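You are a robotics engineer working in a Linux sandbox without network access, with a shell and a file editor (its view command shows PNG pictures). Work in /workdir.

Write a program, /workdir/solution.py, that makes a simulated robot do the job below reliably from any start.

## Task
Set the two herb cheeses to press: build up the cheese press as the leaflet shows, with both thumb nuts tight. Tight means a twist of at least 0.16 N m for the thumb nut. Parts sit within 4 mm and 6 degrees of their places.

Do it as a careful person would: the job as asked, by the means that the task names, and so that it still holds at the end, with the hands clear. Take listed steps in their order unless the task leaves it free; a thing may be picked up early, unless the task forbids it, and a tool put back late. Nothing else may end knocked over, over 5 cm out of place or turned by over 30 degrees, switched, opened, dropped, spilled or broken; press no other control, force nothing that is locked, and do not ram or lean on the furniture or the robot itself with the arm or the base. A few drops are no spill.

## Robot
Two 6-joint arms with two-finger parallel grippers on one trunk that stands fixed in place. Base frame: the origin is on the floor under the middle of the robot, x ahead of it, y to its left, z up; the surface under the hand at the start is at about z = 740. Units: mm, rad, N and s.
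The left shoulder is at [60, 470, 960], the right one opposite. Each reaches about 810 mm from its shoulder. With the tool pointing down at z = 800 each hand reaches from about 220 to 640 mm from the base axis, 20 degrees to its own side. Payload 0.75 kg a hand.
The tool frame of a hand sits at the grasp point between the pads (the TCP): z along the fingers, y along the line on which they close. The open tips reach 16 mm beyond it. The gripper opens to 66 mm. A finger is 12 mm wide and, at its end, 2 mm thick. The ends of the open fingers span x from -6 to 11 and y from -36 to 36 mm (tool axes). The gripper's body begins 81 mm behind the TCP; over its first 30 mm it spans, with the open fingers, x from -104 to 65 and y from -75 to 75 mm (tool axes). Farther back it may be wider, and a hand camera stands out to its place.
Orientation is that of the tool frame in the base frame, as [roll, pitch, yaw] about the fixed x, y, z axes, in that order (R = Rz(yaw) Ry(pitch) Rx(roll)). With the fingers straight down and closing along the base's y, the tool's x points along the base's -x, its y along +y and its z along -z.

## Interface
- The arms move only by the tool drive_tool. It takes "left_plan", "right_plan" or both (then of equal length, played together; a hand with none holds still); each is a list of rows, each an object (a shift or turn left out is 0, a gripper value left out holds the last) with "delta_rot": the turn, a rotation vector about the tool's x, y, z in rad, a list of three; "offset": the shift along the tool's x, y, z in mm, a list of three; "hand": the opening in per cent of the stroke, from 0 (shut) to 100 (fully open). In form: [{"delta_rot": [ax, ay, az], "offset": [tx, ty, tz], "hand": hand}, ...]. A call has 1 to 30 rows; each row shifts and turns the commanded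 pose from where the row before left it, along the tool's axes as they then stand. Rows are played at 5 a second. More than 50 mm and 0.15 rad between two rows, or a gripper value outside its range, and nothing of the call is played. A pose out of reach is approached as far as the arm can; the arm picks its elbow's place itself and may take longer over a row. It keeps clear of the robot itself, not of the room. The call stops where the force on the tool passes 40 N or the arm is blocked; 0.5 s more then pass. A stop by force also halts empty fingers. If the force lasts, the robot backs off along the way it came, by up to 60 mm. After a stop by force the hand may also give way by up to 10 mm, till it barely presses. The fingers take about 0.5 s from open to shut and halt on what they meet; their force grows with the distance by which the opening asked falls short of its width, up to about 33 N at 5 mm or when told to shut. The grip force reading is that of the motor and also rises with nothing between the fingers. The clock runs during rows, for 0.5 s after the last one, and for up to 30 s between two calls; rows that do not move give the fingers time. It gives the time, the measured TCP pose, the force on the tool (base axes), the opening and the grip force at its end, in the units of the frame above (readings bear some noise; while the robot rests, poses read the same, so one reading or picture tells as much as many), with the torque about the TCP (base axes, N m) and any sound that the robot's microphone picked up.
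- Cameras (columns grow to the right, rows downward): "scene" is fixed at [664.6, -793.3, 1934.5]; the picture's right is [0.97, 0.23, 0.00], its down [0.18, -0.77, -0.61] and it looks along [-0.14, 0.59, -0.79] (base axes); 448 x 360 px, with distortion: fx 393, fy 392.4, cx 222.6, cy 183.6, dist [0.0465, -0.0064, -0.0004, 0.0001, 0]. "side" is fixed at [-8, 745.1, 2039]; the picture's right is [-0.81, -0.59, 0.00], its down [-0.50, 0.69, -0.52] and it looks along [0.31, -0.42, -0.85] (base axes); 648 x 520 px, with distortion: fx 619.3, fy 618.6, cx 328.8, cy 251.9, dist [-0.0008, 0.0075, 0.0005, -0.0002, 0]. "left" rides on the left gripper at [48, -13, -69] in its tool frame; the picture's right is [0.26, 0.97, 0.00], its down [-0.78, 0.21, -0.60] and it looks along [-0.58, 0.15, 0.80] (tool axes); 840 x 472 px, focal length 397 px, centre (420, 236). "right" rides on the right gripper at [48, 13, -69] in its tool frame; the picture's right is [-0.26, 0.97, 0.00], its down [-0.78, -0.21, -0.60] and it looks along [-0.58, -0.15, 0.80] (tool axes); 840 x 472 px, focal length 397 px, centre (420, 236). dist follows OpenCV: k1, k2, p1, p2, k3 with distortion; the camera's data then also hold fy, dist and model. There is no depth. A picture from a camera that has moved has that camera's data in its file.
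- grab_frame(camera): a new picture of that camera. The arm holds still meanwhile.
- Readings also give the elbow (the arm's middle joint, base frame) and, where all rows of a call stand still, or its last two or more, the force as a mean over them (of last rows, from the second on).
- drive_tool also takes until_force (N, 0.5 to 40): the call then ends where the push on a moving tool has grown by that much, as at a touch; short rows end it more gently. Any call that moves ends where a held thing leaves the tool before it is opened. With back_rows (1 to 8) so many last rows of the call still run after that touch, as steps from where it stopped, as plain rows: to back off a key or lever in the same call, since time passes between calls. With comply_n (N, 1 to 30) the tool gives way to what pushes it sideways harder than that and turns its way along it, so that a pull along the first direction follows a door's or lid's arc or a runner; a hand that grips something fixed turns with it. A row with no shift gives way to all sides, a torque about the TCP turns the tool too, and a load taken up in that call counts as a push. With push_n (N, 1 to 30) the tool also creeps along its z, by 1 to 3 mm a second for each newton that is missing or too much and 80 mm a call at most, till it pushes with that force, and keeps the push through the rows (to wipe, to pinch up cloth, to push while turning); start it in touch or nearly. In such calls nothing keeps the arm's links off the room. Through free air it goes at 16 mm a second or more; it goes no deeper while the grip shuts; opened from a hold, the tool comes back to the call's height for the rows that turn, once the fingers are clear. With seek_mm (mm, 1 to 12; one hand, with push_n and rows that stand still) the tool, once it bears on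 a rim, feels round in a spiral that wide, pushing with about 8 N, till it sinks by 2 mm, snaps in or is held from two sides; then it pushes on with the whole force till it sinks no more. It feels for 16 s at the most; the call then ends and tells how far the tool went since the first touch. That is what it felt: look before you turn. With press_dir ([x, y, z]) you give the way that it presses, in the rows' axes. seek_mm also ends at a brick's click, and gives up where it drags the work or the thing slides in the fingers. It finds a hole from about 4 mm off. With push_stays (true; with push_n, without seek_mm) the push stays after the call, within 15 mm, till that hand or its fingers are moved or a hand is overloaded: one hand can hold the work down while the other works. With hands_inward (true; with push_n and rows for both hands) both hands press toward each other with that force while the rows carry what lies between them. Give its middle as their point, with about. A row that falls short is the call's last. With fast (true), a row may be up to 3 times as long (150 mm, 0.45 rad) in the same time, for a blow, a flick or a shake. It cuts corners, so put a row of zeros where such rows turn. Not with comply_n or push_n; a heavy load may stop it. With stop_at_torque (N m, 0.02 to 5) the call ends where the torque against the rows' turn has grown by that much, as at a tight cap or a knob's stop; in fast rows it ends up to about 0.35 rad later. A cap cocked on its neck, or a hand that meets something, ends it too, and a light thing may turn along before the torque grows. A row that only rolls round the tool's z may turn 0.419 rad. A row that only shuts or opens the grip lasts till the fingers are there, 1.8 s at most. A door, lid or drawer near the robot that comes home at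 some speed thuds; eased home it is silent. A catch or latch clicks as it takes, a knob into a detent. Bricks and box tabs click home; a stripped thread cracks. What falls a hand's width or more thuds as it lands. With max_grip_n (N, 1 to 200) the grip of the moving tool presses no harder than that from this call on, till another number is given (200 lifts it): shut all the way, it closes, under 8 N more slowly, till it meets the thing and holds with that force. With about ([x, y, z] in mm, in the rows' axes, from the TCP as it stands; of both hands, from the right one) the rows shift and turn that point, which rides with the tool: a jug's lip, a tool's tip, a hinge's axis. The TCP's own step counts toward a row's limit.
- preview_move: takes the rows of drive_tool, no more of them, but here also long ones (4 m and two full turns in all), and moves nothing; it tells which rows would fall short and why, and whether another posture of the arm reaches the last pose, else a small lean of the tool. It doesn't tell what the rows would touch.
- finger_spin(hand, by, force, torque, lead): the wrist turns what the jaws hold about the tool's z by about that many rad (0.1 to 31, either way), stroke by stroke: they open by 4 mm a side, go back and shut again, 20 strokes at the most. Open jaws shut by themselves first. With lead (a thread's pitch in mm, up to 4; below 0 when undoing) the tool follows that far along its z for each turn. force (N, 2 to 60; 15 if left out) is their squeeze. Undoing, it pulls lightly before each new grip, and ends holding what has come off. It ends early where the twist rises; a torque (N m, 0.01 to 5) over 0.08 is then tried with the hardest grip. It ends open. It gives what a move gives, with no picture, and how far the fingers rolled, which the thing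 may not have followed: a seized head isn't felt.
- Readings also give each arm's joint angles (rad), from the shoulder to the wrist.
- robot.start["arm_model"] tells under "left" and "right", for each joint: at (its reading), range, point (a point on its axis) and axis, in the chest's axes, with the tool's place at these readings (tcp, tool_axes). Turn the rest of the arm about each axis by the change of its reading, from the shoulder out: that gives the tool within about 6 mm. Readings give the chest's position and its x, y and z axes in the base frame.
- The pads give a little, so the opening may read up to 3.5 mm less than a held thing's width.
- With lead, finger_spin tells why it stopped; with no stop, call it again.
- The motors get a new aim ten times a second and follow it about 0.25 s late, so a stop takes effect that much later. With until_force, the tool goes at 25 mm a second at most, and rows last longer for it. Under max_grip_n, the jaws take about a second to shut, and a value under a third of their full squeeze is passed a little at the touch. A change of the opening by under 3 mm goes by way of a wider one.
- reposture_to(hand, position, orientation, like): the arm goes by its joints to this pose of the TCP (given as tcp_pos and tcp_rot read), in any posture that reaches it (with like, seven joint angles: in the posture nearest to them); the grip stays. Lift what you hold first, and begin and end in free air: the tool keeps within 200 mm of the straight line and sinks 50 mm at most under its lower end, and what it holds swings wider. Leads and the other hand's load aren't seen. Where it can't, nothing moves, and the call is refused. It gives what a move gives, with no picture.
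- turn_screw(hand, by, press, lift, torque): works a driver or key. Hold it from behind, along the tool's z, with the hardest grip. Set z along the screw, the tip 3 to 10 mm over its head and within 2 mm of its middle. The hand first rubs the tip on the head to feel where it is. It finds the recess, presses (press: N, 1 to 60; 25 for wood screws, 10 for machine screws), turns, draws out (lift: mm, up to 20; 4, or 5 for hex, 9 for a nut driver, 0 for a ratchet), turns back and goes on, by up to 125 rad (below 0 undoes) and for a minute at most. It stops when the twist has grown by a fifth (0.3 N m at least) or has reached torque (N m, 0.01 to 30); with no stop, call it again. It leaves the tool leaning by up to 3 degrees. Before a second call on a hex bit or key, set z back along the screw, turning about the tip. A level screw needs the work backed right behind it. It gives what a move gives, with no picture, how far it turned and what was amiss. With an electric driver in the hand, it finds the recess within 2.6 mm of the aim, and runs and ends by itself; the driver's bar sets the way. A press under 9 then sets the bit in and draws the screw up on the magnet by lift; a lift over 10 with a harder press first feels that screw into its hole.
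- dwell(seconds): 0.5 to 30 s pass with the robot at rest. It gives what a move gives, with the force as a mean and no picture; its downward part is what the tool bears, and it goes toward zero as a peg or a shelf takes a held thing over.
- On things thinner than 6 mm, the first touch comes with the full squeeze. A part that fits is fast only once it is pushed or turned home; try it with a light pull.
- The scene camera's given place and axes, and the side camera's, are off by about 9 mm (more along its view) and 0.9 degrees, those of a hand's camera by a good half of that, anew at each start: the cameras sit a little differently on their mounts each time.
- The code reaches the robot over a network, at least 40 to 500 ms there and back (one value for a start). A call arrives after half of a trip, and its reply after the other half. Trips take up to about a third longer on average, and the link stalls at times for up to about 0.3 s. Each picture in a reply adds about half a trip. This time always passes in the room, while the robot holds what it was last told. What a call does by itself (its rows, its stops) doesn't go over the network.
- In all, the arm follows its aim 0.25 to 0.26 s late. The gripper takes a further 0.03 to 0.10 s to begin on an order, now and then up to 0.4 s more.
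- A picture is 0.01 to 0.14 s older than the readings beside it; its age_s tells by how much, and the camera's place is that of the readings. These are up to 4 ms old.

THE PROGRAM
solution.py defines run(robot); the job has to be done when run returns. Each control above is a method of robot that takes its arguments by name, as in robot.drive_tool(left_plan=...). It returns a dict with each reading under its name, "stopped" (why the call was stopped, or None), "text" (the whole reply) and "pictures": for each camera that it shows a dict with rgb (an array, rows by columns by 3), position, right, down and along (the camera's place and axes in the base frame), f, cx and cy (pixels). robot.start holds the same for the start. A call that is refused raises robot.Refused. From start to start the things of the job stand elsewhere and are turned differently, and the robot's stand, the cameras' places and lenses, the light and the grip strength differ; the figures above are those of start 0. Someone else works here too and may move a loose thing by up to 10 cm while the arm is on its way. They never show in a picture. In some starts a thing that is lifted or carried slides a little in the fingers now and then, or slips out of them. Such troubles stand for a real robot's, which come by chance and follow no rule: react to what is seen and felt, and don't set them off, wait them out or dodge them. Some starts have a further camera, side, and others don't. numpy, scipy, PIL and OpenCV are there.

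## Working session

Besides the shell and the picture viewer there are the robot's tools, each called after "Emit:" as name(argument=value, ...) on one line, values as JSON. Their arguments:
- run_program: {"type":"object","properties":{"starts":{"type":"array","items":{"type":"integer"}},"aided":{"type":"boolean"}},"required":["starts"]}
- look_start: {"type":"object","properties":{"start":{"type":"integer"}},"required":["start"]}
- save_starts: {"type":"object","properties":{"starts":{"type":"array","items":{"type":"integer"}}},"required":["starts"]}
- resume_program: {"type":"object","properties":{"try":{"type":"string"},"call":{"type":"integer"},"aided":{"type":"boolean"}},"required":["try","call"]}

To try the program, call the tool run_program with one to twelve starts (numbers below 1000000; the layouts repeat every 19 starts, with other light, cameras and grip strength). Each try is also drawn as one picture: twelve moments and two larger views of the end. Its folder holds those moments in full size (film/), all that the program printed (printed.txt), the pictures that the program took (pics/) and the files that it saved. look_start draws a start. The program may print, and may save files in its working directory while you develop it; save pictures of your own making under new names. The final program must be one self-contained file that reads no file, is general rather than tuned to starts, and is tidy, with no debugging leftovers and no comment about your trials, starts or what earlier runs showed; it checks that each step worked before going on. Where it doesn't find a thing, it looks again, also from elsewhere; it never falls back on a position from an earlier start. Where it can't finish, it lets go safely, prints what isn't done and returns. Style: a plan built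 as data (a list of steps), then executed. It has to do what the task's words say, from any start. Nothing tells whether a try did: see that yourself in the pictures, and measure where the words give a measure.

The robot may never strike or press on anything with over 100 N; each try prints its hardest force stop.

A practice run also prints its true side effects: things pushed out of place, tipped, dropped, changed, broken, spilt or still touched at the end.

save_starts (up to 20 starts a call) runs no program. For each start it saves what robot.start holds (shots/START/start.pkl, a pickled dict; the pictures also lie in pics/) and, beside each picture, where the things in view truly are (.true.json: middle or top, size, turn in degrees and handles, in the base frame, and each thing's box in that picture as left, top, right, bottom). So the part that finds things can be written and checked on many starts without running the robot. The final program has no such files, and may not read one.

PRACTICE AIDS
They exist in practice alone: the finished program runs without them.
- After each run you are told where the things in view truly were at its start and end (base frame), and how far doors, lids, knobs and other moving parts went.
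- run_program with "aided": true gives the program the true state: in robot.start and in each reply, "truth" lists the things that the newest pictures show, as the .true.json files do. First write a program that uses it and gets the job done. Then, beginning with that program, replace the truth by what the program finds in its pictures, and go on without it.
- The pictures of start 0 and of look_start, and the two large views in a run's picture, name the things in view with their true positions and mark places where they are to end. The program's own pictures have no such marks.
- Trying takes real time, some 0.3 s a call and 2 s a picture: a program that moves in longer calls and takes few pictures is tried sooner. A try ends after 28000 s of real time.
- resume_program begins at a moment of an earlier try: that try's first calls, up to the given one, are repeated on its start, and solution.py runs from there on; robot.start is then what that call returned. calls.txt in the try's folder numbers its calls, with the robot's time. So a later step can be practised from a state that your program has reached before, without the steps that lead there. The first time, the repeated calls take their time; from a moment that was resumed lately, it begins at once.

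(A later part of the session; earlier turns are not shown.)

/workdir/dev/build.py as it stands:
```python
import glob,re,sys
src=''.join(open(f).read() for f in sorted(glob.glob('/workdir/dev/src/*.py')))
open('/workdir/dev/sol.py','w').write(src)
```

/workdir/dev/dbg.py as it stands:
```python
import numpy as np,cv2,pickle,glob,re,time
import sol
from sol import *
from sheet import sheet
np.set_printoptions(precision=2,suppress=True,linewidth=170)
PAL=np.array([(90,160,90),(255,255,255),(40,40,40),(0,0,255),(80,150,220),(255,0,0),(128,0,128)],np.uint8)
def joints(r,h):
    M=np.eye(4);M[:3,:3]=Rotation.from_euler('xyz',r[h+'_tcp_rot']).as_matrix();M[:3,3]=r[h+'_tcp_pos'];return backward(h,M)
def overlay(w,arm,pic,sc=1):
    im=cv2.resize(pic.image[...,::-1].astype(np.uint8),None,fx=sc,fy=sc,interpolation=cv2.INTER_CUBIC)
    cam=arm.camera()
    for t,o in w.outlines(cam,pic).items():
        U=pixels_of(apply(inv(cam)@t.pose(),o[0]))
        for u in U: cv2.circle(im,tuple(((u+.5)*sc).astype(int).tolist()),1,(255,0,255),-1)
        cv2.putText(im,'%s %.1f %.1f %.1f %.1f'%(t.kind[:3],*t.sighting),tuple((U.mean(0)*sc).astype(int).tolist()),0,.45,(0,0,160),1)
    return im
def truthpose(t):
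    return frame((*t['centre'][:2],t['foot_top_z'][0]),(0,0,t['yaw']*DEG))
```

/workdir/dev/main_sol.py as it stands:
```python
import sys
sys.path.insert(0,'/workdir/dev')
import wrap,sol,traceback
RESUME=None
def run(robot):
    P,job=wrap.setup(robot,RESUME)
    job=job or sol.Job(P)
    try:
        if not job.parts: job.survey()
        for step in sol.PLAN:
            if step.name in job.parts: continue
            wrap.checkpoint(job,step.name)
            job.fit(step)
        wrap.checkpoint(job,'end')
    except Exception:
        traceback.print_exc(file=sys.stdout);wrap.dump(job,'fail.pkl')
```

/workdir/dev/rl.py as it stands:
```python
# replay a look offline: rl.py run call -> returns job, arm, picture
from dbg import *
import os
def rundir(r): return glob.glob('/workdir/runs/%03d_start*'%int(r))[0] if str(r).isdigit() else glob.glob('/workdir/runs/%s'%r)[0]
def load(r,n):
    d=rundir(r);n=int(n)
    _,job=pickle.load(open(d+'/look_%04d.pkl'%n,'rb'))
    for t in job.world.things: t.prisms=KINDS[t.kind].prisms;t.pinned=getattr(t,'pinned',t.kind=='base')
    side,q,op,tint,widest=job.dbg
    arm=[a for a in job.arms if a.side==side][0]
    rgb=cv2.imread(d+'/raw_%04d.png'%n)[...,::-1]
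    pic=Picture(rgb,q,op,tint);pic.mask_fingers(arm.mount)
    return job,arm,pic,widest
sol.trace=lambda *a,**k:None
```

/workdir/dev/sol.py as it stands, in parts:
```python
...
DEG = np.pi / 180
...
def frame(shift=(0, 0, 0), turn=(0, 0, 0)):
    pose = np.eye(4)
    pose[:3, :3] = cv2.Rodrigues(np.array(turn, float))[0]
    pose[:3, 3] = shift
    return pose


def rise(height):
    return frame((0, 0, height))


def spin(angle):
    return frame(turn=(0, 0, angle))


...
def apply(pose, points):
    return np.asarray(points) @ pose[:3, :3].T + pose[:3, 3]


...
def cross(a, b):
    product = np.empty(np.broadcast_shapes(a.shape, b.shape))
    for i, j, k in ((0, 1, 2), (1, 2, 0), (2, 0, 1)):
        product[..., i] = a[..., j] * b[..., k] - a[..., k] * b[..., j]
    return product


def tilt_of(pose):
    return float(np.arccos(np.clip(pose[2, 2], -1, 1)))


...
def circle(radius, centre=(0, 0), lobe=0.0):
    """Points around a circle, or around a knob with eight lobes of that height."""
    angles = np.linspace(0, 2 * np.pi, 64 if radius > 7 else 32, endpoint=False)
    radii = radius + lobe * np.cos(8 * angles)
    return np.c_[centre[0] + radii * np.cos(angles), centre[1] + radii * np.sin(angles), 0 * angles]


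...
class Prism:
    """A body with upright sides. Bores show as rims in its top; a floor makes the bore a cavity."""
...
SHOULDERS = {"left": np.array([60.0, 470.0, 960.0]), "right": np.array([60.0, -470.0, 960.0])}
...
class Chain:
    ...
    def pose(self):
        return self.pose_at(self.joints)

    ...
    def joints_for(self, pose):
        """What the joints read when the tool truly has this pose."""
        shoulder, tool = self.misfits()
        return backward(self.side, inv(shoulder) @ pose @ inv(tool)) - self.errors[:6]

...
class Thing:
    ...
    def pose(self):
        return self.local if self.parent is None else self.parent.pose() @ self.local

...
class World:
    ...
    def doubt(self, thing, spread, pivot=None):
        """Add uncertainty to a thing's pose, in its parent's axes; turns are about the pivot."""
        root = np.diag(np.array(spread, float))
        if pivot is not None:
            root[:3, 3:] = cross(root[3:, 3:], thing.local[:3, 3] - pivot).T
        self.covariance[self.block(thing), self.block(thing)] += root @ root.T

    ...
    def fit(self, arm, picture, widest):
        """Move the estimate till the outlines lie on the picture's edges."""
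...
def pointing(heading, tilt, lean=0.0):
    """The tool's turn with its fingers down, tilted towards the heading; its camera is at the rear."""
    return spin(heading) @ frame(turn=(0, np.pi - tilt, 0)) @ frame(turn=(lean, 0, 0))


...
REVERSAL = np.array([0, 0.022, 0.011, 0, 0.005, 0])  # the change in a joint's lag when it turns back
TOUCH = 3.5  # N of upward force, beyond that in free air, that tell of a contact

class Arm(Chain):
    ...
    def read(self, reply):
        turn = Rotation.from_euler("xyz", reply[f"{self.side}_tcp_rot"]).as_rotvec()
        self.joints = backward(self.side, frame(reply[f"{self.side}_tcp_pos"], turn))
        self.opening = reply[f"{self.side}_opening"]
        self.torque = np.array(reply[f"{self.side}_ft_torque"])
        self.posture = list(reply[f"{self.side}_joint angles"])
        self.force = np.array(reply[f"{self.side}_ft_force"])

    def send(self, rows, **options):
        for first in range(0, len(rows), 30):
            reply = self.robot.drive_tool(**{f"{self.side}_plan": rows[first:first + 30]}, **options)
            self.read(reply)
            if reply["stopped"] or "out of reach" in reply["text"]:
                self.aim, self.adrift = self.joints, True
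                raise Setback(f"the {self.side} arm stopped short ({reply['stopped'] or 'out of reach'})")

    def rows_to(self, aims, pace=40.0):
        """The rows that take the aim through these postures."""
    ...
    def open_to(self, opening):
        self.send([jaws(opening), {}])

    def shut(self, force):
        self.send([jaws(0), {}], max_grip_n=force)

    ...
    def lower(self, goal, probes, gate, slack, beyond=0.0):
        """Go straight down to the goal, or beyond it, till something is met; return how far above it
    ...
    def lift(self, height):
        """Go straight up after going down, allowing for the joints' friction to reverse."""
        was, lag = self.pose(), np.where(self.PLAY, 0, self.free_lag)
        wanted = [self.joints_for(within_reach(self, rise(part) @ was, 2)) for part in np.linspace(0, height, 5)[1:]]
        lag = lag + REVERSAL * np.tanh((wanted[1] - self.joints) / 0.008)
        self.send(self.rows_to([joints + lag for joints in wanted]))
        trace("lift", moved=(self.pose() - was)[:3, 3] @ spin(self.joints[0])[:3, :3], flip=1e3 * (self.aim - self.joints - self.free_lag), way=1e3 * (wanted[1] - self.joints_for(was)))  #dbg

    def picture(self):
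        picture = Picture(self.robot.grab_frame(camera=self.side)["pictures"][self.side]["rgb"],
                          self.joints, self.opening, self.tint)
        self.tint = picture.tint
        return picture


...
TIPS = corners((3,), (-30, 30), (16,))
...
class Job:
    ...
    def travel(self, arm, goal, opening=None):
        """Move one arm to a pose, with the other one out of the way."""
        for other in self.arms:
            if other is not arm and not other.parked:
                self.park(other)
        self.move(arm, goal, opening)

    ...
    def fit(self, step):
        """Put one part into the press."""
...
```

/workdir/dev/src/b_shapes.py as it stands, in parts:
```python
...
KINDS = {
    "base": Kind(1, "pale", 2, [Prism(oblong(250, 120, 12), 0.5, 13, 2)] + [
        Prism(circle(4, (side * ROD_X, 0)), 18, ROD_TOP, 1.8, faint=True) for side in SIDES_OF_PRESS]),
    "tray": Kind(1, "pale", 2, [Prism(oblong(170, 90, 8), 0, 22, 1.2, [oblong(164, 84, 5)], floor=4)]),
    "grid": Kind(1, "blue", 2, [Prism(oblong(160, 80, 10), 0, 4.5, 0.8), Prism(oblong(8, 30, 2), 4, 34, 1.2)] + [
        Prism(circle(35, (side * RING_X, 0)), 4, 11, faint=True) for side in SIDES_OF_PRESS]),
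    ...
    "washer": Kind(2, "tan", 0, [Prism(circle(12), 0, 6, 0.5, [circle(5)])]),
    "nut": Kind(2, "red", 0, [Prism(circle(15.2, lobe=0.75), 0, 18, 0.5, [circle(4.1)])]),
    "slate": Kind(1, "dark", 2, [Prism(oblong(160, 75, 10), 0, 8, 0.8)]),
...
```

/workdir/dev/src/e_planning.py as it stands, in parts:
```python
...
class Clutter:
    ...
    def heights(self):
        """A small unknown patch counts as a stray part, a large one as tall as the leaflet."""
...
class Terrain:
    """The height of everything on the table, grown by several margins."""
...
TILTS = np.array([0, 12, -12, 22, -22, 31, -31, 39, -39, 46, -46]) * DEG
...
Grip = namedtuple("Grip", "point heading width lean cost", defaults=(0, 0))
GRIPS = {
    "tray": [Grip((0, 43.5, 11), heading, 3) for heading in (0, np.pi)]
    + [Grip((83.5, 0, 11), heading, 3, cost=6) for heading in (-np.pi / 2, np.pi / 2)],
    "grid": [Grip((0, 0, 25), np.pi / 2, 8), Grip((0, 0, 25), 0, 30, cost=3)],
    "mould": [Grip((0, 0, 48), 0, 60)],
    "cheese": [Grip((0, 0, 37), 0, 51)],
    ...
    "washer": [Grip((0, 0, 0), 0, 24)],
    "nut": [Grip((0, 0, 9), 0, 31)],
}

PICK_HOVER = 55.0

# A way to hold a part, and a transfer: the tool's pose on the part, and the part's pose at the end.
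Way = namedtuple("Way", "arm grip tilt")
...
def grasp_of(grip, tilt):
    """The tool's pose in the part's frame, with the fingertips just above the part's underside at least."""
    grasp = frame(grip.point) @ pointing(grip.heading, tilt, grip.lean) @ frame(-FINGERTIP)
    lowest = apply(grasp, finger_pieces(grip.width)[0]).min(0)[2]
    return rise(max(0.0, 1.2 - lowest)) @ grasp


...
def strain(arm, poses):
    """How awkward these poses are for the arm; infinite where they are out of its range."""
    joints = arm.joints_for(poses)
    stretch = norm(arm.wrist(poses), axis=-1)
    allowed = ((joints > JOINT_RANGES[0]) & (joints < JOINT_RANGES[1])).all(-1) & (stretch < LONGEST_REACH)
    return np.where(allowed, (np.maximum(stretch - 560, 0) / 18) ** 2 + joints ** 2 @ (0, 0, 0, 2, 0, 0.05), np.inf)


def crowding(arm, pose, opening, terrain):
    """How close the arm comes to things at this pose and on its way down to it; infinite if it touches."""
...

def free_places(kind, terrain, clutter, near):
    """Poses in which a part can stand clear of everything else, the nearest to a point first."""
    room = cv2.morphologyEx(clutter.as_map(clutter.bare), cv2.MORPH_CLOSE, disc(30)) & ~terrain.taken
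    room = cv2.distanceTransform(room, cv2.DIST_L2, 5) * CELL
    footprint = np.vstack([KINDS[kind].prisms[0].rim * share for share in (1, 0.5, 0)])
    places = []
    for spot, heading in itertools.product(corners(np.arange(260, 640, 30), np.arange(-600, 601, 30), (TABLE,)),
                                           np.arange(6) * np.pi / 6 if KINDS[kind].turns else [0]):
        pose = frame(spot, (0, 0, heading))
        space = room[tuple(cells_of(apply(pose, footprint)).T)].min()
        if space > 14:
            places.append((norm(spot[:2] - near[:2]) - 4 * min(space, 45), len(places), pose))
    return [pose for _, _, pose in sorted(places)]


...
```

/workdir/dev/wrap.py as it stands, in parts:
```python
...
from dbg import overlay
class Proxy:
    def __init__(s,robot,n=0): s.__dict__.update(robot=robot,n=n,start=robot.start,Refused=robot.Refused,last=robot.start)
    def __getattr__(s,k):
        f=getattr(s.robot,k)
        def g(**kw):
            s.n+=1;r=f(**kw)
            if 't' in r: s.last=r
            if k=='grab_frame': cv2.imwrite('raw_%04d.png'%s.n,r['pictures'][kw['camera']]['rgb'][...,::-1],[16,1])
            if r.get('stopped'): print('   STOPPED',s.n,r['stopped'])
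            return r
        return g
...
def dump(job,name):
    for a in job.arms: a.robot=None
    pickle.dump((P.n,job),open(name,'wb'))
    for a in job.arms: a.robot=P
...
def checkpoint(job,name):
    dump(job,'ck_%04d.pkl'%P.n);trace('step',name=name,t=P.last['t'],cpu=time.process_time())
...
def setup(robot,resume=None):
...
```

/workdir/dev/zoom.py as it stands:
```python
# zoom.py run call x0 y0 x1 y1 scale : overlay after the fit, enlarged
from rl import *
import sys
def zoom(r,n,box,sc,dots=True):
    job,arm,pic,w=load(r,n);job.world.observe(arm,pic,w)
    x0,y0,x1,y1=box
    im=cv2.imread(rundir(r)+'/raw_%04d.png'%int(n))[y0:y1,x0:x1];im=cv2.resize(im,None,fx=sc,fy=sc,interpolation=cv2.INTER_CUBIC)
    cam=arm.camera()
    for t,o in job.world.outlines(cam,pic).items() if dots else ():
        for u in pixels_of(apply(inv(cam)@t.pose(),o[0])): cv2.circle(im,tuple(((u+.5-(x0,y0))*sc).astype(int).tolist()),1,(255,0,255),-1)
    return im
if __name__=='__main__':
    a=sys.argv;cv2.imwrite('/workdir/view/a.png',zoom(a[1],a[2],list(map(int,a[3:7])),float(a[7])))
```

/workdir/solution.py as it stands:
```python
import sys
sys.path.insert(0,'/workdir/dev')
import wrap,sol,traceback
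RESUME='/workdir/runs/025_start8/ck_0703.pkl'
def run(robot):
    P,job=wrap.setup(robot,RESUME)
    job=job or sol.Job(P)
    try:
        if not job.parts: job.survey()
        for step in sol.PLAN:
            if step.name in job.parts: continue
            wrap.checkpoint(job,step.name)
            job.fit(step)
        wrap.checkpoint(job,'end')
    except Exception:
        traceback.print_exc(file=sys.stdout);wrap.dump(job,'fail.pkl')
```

```bash
cd /workdir/dev; export OMP_NUM_THREADS=1; python - <<'E'
from zoom import *
ims=[]
for n,box in ((751,(330,60,570,260)),(712,(330,60,570,260)),(4867,(310,80,550,280))):
    a=zoom('026',n,box,2.3);job,arm,pic,w=load('026',n)
    x0,y0,x1,y1=box
    b=cv2.resize(PAL[pic.labels][y0:y1,x0:x1],a.shape[1::-1],interpolation=0)
    ims.append(np.vstack([a,b]))
cv2.imwrite('/workdir/view/a.png',np.hstack(ims))
E
cd ../runs/026_start8; ls -la --time-style=full-iso raw_0705.png raw_0742.png raw_0751.png raw_4887.png | cut -c30-
```

```text
67 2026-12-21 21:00:11.716522998 +0000 raw_0705.png
91 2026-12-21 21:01:06.436522395 +0000 raw_0742.png
02 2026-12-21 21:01:21.332522231 +0000 raw_0751.png
51 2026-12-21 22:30:24.992463365 +0000 raw_4887.png
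```

View /workdir/view/a.png

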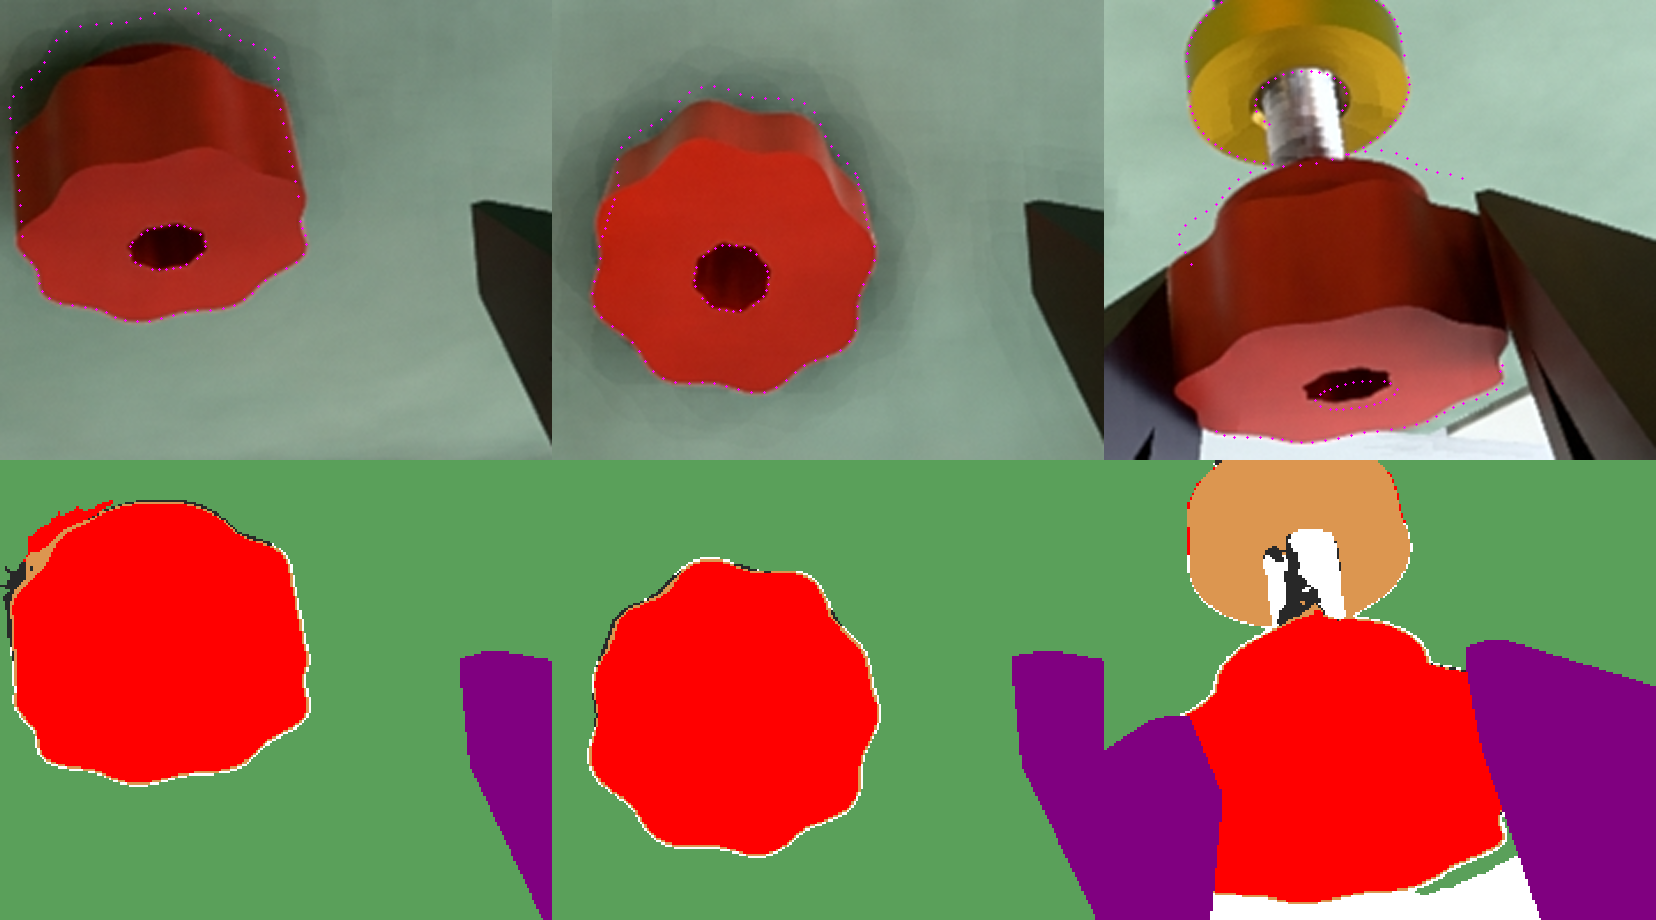

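```bash
cd /workdir/dev; export OMP_NUM_THREADS=1; for d in ../runs/013_start*; do echo $d $(ls -l --time-style=+%T $d | grep -v total | awk '{print $6}' | sort | sed -n '1p;$p' | tr '\n' ' ') $(wc -l < $d/calls.txt); done
ls -l --time-style=+%T ../runs/025_start8/{raw_0090.png,raw_0703.png,solution.py,film.png}
cat > t17.py <<'E'
from rl import *
import itertools
def setk(R,lobe,rc,hc,top=18,bore=4.1):
    KINDS['nut']=KINDS['nut']._replace(prisms=[Prism(circle(R,lobe=lobe),hc,top,0.5,[circle(bore)]),Prism(circle(rc),0,hc,0.3)])
def ev():
    out=[]
    for n in (751,712,759,723,728,4865,4867,4877,740):
        job,arm,pic,w=load('026',n)
        nuts=[t for t in job.world.things if t.kind=='nut']
        t=min(nuts,key=lambda t:norm(t.pose()[:3,3]-arm.pose()[:3,3]))
        job.world.doubt(t,(1,1,1 if t.parent else 0,0,0,15*DEG))
        arm.joints=pic.joints;job.world.fit(arm,pic,26);job.world.fit(arm,pic,12)
        out.append(t.sighting.sharp)
    return np.array(out)
for a in [(15.2,.75,11,3),(15.2,.75,11,4),(15.2,.75,12,3),(15.2,.75,12,4),(15.2,.75,10,4),(15.2,.75,11,5)]:
    setk(*a);o=ev();print(a,o,o.mean())
E
timeout 500 python t17.py
```

```text
../runs/013_start0 00:00:00 18:20:15 36
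../runs/013_start10 00:00:00 18:19:09 36
../runs/013_start12 00:00:00 18:19:06 36
../runs/013_start14 00:00:00 18:20:15 36
../runs/013_start15 00:00:00 18:19:09 36
../runs/013_start16 00:00:00 18:20:15 36
../runs/013_start17 00:00:00 18:19:14 36
../runs/013_start3 00:00:00 18:20:36 36
../runs/013_start4 00:00:00 18:20:15 36
../runs/013_start7 00:00:00 18:20:27 36
-rw-r--r-- 1 agent agent 1301857 00:00:00 ../runs/025_start8/film.png
-rw-r--r-- 1 agent agent  527460 20:19:01 ../runs/025_start8/raw_0090.png
-rw-r--r-- 1 agent agent  500958 20:31:00 ../runs/025_start8/raw_0703.png
-rw-r--r-- 1 agent agent     517 20:18:18 ../runs/025_start8/solution.py
(15.2, 0.75, 11, 3) [0.47 0.56 0.53 0.65 0.64 0.61 0.4  0.56 0.68] 0.5681810776270709
(15.2, 0.75, 11, 4) [0.51 0.6  0.55 0.75 0.66 0.63 0.44 0.57 0.74] 0.6061527694212596
(15.2, 0.75, 12, 3) [0.52 0.56 0.47 0.7  0.64 0.62 0.45 0.51 0.69] 0.5734147748760299
(15.2, 0.75, 12, 4) [0.46 0.6  0.41 0.78 0.66 0.61 0.38 0.48 0.74] 0.5683649865617569
(15.2, 0.75, 10, 4) [0.52 0.6  0.52 0.72 0.66 0.52 0.45 0.41 0.7 ] 0.5662217415371499
(15.2, 0.75, 11, 5) [0.53 0.65 0.51 0.69 0.71 0.59 0.35 0.59 0.74] 0.5950343912938719
```

```bash
cd /workdir/dev; export OMP_NUM_THREADS=1; sed -i 's|"nut": Kind(2, "red", 0, \[Prism(circle(15.2, lobe=0.75), 0, 18, 0.5, \[circle(4.1)\])\]),|"nut": Kind(2, "red", 0, [Prism(circle(15.2, lobe=0.75), 4, 18, 0.5, [circle(4.1)]), Prism(circle(11), 0, 4)]),|' src/b_shapes.py; python build.py; python - <<'E'
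from zoom import *
ims=[]
for n,box in ((751,(320,60,480,220)),(712,(330,80,490,240)),(4867,(320,110,500,290)),(4877,(320,110,500,290)),(728,(320,110,500,290)),(4887,(360,70,480,190))):
    a=zoom('026',n,box,3);ims.append(cv2.resize(a,(540,540)))
cv2.imwrite('/workdir/view/a.png',np.vstack([np.hstack(ims[:3]),np.hstack(ims[3:])]))
E
```

```text
(no output)
```

View /workdir/view/a.png

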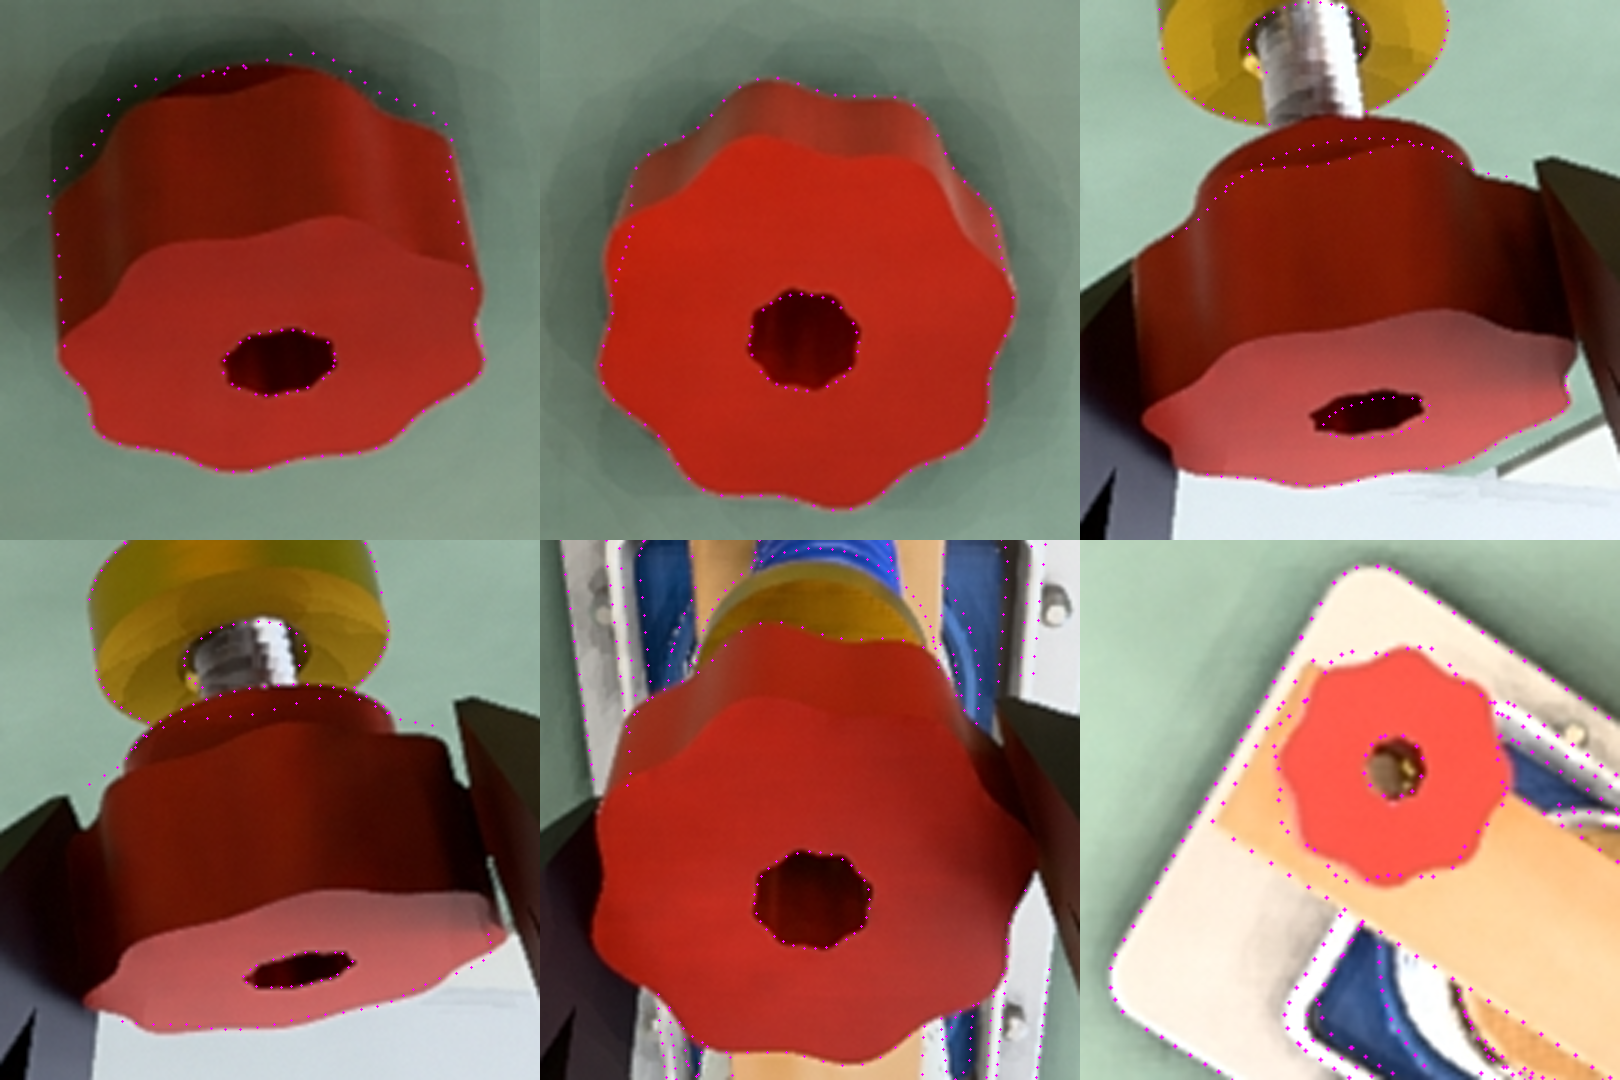

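```bash
cd /workdir/dev; export OMP_NUM_THREADS=1; cat > t17.py <<'E'
from rl import *
import itertools
def setk(R,lobe,rc,hc,top=18,bore=4.1,bev=.3):
    KINDS['nut']=KINDS['nut']._replace(prisms=[Prism(circle(R,lobe=lobe),hc,top,bev,[circle(bore)]),Prism(circle(rc),0,hc,0.3)])
def ev():
    out=[]
    for n in (751,712,759,723,728,4865,4867,4877,740,4887):
      b=0
      for yaw in (0,22.5):
        job,arm,pic,w=load('026',n)
        nuts=[t for t in job.world.things if t.kind=='nut']
        t=min(nuts,key=lambda t:norm(t.pose()[:3,3]-arm.pose()[:3,3]));t.local=t.local@spin(yaw*DEG)
        job.world.doubt(t,(1,1,1,0,0,0));job.world.doubt(t,np.r_[0,0,0,t.local[:3,2]*15*DEG])
        arm.joints=pic.joints;job.world.fit(arm,pic,26);job.world.fit(arm,pic,12)
        b=max(b,t.sighting.sharp)
      out.append(b)
    return np.array(out)
for a in [(15.2,.75,11,6),(15.2,.75,12,6),(15.2,.75,11.5,5),(15.2,.75,12,5),(15.2,.8,11,5),(15,1,11,5),(15,1,11,6),(15,1,12,6)]:
    setk(*a);o=ev();print(a,o,o.mean())
E
timeout 500 python t17.py
```

```text
(15.2, 0.75, 11, 6) [0.67 0.71 0.69 0.77 0.78 0.77 0.59 0.8  0.76 0.75] 0.7283325752044502
(15.2, 0.75, 12, 6) [0.58 0.71 0.58 0.75 0.78 0.6  0.51 0.56 0.74 0.75] 0.6559210274292249
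(15.2, 0.75, 11.5, 5) [0.63 0.7  0.71 0.8  0.77 0.68 0.52 0.63 0.7  0.76] 0.6894904289341148
(15.2, 0.75, 12, 5) [0.62 0.7  0.6  0.82 0.77 0.71 0.57 0.57 0.7  0.76] 0.6809187386927199
(15.2, 0.8, 11, 5) [0.56 0.71 0.54 0.79 0.81 0.65 0.38 0.64 0.67 0.81] 0.6552323667034881
(15, 1, 11, 5) [0.55 0.6  0.61 0.67 0.57 0.65 0.52 0.57 0.47 0.81] 0.6022342259923036
(15, 1, 11, 6) [0.53 0.51 0.56 0.61 0.52 0.68 0.53 0.61 0.47 0.86] 0.5880501248080426
(15, 1, 12, 6) [0.46 0.51 0.48 0.61 0.52 0.49 0.41 0.54 0.49 0.86] 0.5361582145389054
```

```bash
cd /workdir/dev; export OMP_NUM_THREADS=1; rm -f ../runs/026_start8/{look,ov,raw}_{09,1,2,3,4[0-7]}*; rm -rf ../runs/026_start8/pics; python - <<'E'
p='src/b_shapes.py';s=open(p).read()
s=s.replace('''[Prism(circle(15.2, lobe=0.75), 4, 18, 0.5, [circle(4.1)]), Prism(circle(11), 0, 4)]''','''[Prism(circle(15.2, lobe=0.75), 6, 18, 0.3, [circle(4.1)]), Prism(circle(11), 0, 6, 0.3)]''')
open(p,'w').write(s)
p='src/e_planning.py';s=open(p).read()
s=s.replace('"nut": [Grip((0, 0, 9), 0, 31)]','"nut": [Grip((0, 0, 11), 0, 31)]')
s=s.replace('''def free_places(''','''def longest_stroke(arms, pose, terrain):
    """The arm that can turn a nut at this pose the farthest in one go, and the tool's poses on the nut."""
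    count, strokes = round(2 * np.pi / STROKE_STEP), []
    for arm, tilt in itertools.product(arms, np.r_[TILTS, 53 * DEG]):
        grasps = np.array([spin(-number * STROKE_STEP) @ grasp_of(GRIPS["nut"][0], tilt) for number in range(count)])
        tools = pose @ grasps
        usable = np.isfinite(strain(arm, tools)) & np.isfinite(strain(arm, rise(-12) @ tools))
        usable &= np.r_[abs(np.diff(arm.joints_for(tools), axis=0)).max(1) < 0.5, True]
        for number in np.flatnonzero(usable):
            usable[number] = crowding(arm, rise(-12) @ tools[number], 50, terrain) < 3
        order = np.roll(np.arange(count), -usable.argmin())
        run = max(np.split(order, np.flatnonzero(~usable[order])), key=len)[1:]
        strokes.append((len(run) * np.cos(tilt) ** 2, len(strokes), arm, grasps[run]))
    return max(strokes)[2:]


def free_places(''')
s=s.replace('PICK_HOVER = 55.0\n','PICK_HOVER = 55.0\nSTROKE_STEP = 7.5 * DEG\n')
open(p,'w').write(s)
p='wrap.py';s=open(p).read()
s=s.replace("            s.n+=1;r=f(**kw)\n","            if s.n>s.limit or time.time()>s.t0+MAXT: raise KeyboardInterrupt('budget')\n            s.n+=1;r=f(**kw)\n")
s=s.replace("last=robot.start)","last=robot.start,limit=n+BUDGET,t0=time.time())")
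s=s.replace("class Proxy:","BUDGET=1800;MAXT=3000\nclass Proxy:")
open(p,'w').write(s)
E
sed -i 's/except Exception:/except BaseException:/' main_sol.py
cat > t18.py <<'E'
from rl import *
_,job=pickle.load(open('../runs/026_start8/ck_4887.pkl','rb'))
for t in job.world.things: t.prisms=KINDS[t.kind].prisms
for n in ('first nut','second nut'):
    t=job.parts[n];t0=time.time()
    pose=frame(t.pose()[:3,3])
    stack=[x for x in job.world.things if x.parent is not None and norm((x.pose()-pose)[:2,3])<5 and x.kind in('nut','washer','spring')]
    ter=Terrain([x for x in job.world.things if x not in stack],job.clutter.heights())
    arm,g=longest_stroke(job.arms,pose,ter)
    print(n,arm.side,len(g),180-tilt_of(g[0])/DEG,time.time()-t0,norm((pose[:3,3]-SHOULDERS[arm.side])[:2]))
    print(arm.joints_for(pose@g)[::3])
E
python build.py; python t18.py
```

```text
first nut right 45 0.0 1.3701293468475342 457.92593516310075
[[ 1.01  0.35  1.49 -0.03  1.3  -2.86]
 [ 1.02  0.35  1.49 -0.03  1.3  -2.46]
 [ 1.02  0.36  1.49 -0.03  1.3  -2.07]
 [ 1.02  0.36  1.48 -0.03  1.31 -1.67]
 [ 1.02  0.37  1.47 -0.03  1.31 -1.28]
 [ 1.02  0.37  1.47 -0.03  1.31 -0.89]
 [ 1.02  0.37  1.46 -0.03  1.31 -0.5 ]
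 [ 1.01  0.37  1.46 -0.03  1.31 -0.11]
 [ 1.01  0.37  1.46 -0.03  1.31  0.28]
 [ 1.01  0.37  1.46 -0.03  1.31  0.67]
 [ 1.01  0.37  1.47 -0.03  1.31  1.06]
 [ 1.01  0.36  1.48 -0.03  1.31  1.45]
 [ 1.01  0.36  1.48 -0.03  1.3   1.85]
 [ 1.01  0.36  1.49 -0.03  1.3   2.24]
 [ 1.01  0.35  1.49 -0.03  1.3   2.64]]
second nut left 45 0.0 1.0873396396636963 560.1537163922
[[-0.79  0.82  0.68 -0.02  1.67 -2.9 ]
 [-0.79  0.82  0.68 -0.02  1.68 -2.5 ]
 [-0.79  0.83  0.66 -0.03  1.68 -2.11]
 [-0.79  0.84  0.64 -0.03  1.69 -1.71]
 [-0.79  0.85  0.62 -0.03  1.7  -1.32]
 [-0.79  0.86  0.59 -0.03  1.72 -0.93]
 [-0.79  0.88  0.57 -0.03  1.73 -0.54]
 [-0.79  0.88  0.56 -0.03  1.74 -0.15]
 [-0.79  0.89  0.55 -0.03  1.74  0.24]
 [-0.8   0.88  0.56 -0.03  1.74  0.63]
 [-0.8   0.87  0.57 -0.03  1.74  1.02]
 [-0.8   0.86  0.6  -0.02  1.72  1.41]
 [-0.8   0.85  0.62 -0.02  1.71  1.81]
 [-0.8   0.83  0.65 -0.02  1.7   2.2 ]
 [-0.8   0.82  0.67 -0.02  1.69  2.59]]
```

```bash
cd /workdir/dev; export OMP_NUM_THREADS=1; python - <<'E'
p='src/e_planning.py';s=open(p).read()
s=s.replace('''def longest_stroke(arms, pose, terrain):''','''def longest_stroke(arms, pose, terrain):''')
s=s.replace('''grasps = np.array([spin(-number * STROKE_STEP) @ grasp_of(GRIPS["nut"][0], tilt) for number in range(count)])''','''grasps = np.array([frame(KNOB) @ pointing(-number * STROKE_STEP, tilt) @ frame(-PAD) for number in range(count)])''')
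s=s.replace('STROKE_STEP = 7.5 * DEG\n','STROKE_STEP = 7.5 * DEG\nKNOB, PAD = np.array([0, 0, 12.0]), np.array([1.5, 0, 12])  # the points of nut and tool that meet for turning\n')
open(p,'w').write(s)
p='src/f_arm.py';s=open(p).read()
s=s.replace('''    def picture(self):''','''    def sweep(self, poses, **options):
        """Follow a smooth path closely, leading each joint by its friction."""
        wanted = np.array([self.joints_for(pose) for pose in poses])
        aims = []
        for change, joints in zip(np.diff(wanted, axis=0), wanted[1:]):
            self.lead = np.clip(self.lead + 3 * change, -FRICTION, FRICTION)
            aims.append(joints + self.droop + self.lead)
        self.send(self.rows_to(aims), **options)

    def picture(self):''')
s=s.replace('TOUCH = 3.5','FRICTION = np.array([5, 11, 5.5, 2.5, 2.5, 5]) * 1e-3\nTOUCH = 3.5')
open(p,'w').write(s)
E
python build.py
cat > ../solution.py <<'E'
import sys
sys.path.insert(0,'/workdir/dev')
import wrap,sol,traceback
from sol import *
def screw(job,name,arms,limit,turns):
    trace=sol.trace
    nut=job.parts[name];world=job.world
    stack=[x for x in world.things if x.parent is not None and norm((x.pose()-nut.pose())[:2,3])<5 and x.kind in('nut','washer','spring')]
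    ter=Terrain([x for x in world.things if x not in stack],job.clutter.heights())
    arm,grasps=longest_stroke(arms,frame(nut.pose()[:3,3]),ter)
    trace('stroke',arm=arm.side,n=len(grasps),tilt=180-tilt_of(grasps[0])/DEG)
    def tools(): return frame(nut.pose()[:3,3])@grasps
    def look():
        world.doubt(nut,(0,0,2,0,0,15*DEG))
        for x in stack: world.doubt(x,(.3,.3,1,0,0,0))
        job.look(arm,12)
        trace('nutlook',s=nut.sighting,**{x.kind:x.local[:3,3] for x in stack})
    job.travel(arm,rise(45)@tools()[0],66);look()
    arm.open_to(50)
    arm.lower(tools()[0],TIPS*(1,.5,1),18,1)
    arm.lead=FRICTION*(0,1,1,0,-1,0)*np.sign(arm.joints_for(tools()[0])-arm.joints_for(rise(5)@tools()[0]))*(1,1,1,1,-1,1)
    arm.droop=np.where(arm.PLAY,0,arm.aim-arm.joints-arm.lead)
    trace('droop',d=arm.droop*1e3,l=arm.lead*1e3)
    total=0;n=len(grasps)
    def log(tag):
        p=arm.pose();off=apply(p,PAD)-apply(nut.pose(),KNOB)
        tz=arm.torque[2]+np.cross(p[:3,3]-nut.pose()[:3,3],arm.force)[2]/1e3
        trace('turn',k=tag,tot=total/360,off=off,F=arm.force,tz=tz*100,lag=(arm.aim-arm.joints)*1e3,op=arm.opening)
        return tz
    while total<turns*360:
        look();log('open')
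        arm.shut(200);log('shut')
        for i in range(0,n-1,6):
            j=min(i+6,n-1);T=tools()[i:j+1]
            d=(j-i)*7.5/360*1.25
            arm.sweep([rise(-d*k/(j-i))@t for k,t in enumerate(T)])
            nut.local=nut.local@rise(-d)@spin(-(j-i)*STROKE_STEP);total+=(j-i)*7.5
            tz=log('fwd')
            if abs(tz)>limit: break
        arm.open_to(50);log('rel')
        if abs(tz)>limit: break
        arm.sweep(tools()[j::-1])
    look()
    arm.free_lag=arm.aim-arm.joints
    arm.lift(40)
def run(robot):
    P,job=wrap.setup(robot,'/workdir/runs/025_start8/ck_0703.pkl');P.limit=703+900
    wrap.QUIET|={'nutlook','lift'}
    try:
        for step in sol.PLAN:
            if step.name in job.parts: continue
            job.fit(step)
        wrap.checkpoint(job,'nuts')
        screw(job,'first nut',job.arms,0.9,16)
        wrap.checkpoint(job,'n1')
        screw(job,'second nut',job.arms[1:],0.9,3)
    except BaseException:
        traceback.print_exc(file=sys.stdout);wrap.dump(job,'fail.pkl')
E
```

```text
(no output)
```

Emit:
resume_program(try="025_start8", call=703)

```text
start 8: the program ran to its end; ended at 1631 s after 177 calls; force stops 0; side effects: none; picture: runs/027_start8/film.png
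truly, at the start (base frame, mm): cheese press base middle [373.0, -13.0, 830.0], turned 47.0 degrees; whey tray middle [359.0, 313.0, 751.0], turned 4.0 degrees; draining grid middle [600.0, 244.0, 757.0], turned 16.0 degrees; pressing bar middle [671.0, -429.0, 748.0], turned -173.0 degrees; cheese mould middle [373.0, 441.0, 770.0], turned -70.0 degrees; herb cheese middle [492.0, -454.0, 763.0], turned -14.0 degrees; wooden follower middle [557.0, -176.0, 760.0], turned -84.0 degrees; press spring middle [534.0, -237.0, 758.0], turned 129.0 degrees; brass washer middle [535.0, -561.0, 743.0], turned 26.0 degrees; cheese mould middle [607.0, 397.0, 770.0], turned -58.0 degrees; herb cheese middle [605.0, -537.0, 763.0], turned 178.0 degrees; wooden follower middle [613.0, -76.0, 760.0], turned -156.0 degrees; press spring middle [574.0, -343.0, 758.0], turned 113.0 degrees; brass washer middle [348.0, -349.0, 743.0], turned -177.0 degrees; thumb nut middle [297.0, -468.0, 749.0], turned 162.0 degrees; thumb nut middle [608.0, -255.0, 749.0], turned 62.0 degrees
truly, at the end (base frame, mm): cheese press base middle [370.0, -18.0, 830.0], turned 50.0 degrees; whey tray middle [370.0, -19.0, 764.0], turned -130.0 degrees; draining grid middle [371.0, -19.0, 774.0], turned 51.0 degrees; pressing bar middle [369.0, -18.0, 860.0], turned -130.0 degrees; cheese mould middle [399.0, 14.0, 792.0], turned -60.0 degrees; herb cheese middle [399.0, 14.0, 789.0], turned -84.0 degrees; wooden follower middle [345.0, -50.0, 832.0], turned 51.0 degrees; press spring middle [436.0, 63.0, 886.0], turned 65.0 degrees; brass washer middle [302.0, -98.0, 907.0], turned 106.0 degrees; cheese mould middle [344.0, -51.0, 792.0], turned -132.0 degrees; herb cheese middle [344.0, -49.0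, 789.0], turned -124.0 degrees; wooden follower middle [399.0, 13.0, 832.0], turned -128.0 degrees; press spring middle [301.0, -98.0, 886.0], turned 165.0 degrees; brass washer middle [437.0, 62.0, 907.0], turned 37.0 degrees; thumb nut middle [302.0, -98.0, 920.0], turned -139.0 degrees; thumb nut middle [437.0, 62.0, 927.0], turned 88.0 degrees
703 plan arm=right cost=2.72 direct=True tilt=0.00 at=[301.48 -468.71 740.00]
719 shut opening=30.80
734 placed short=0.71 error=[-0.19 -0.09 0.97] tilt=0.27
739 left sighting=(0.62 0.72 1.00 0.94) error=[0.12 -0.13 0.29]
741 side sighting=(0.64 0.63 1.00 1.00) error=[0.12 -0.07 0.43]
741 plan arm=right cost=7.32 direct=True tilt=31.00 at=[613.36 -254.00 740.02]
757 shut opening=30.60
769 placed short=0.83 error=[0.11 -0.46 0.48] tilt=0.26
774 left sighting=(0.21 0.89 0.93 0.93) error=[-0.11 0.09 -0.02]
778 side sighting=(0.64 0.72 1.00 1.00) error=[0.04 0.15 -0.12]
778 step name=nuts t=1389.40 cpu=10.14
778 stroke arm=right n=45 tilt=0.00
793 droop d=[0.00 -28.24 8.60 2.51 -11.24 0.00] l=[-0.00 11.00 5.50 -0.00 -2.50 0.00]
   STOPPED 880 stopped in row 5 (right hand): the held thing left the tool; the commanded pose is now the measured one
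Traceback (most recent call last):
  File "solution.py", line 54, in run
    screw(job,'first nut',job.arms,0.9,16)
    ~~~~~^^^^^^^^^^^^^^^^^^^^^^^^^^^^^^^^^
  File "solution.py", line 36, in screw
    arm.sweep([rise(-d*k/(j-i))@t for k,t in enumerate(T)])
    ~~~~~~~~~^^^^^^^^^^^^^^^^^^^^^^^^^^^^^^^^^^^^^^^^^^^^^^
  File "/workdir/dev/sol.py", line 1266, in sweep
    self.send(self.rows_to(aims), **options)
    ~~~~~~~~~^^^^^^^^^^^^^^^^^^^^^^^^^^^^^^^
  File "/workdir/dev/sol.py", line 1174, in send
    raise Setback(f"the {self.side} arm stopped short ({reply['stopped'] or 'out of reach'})")
sol.Setback: the right arm stopped short (stopped in row 5 (right hand): the held thing left the tool; the commanded pose is now the measured one)
```

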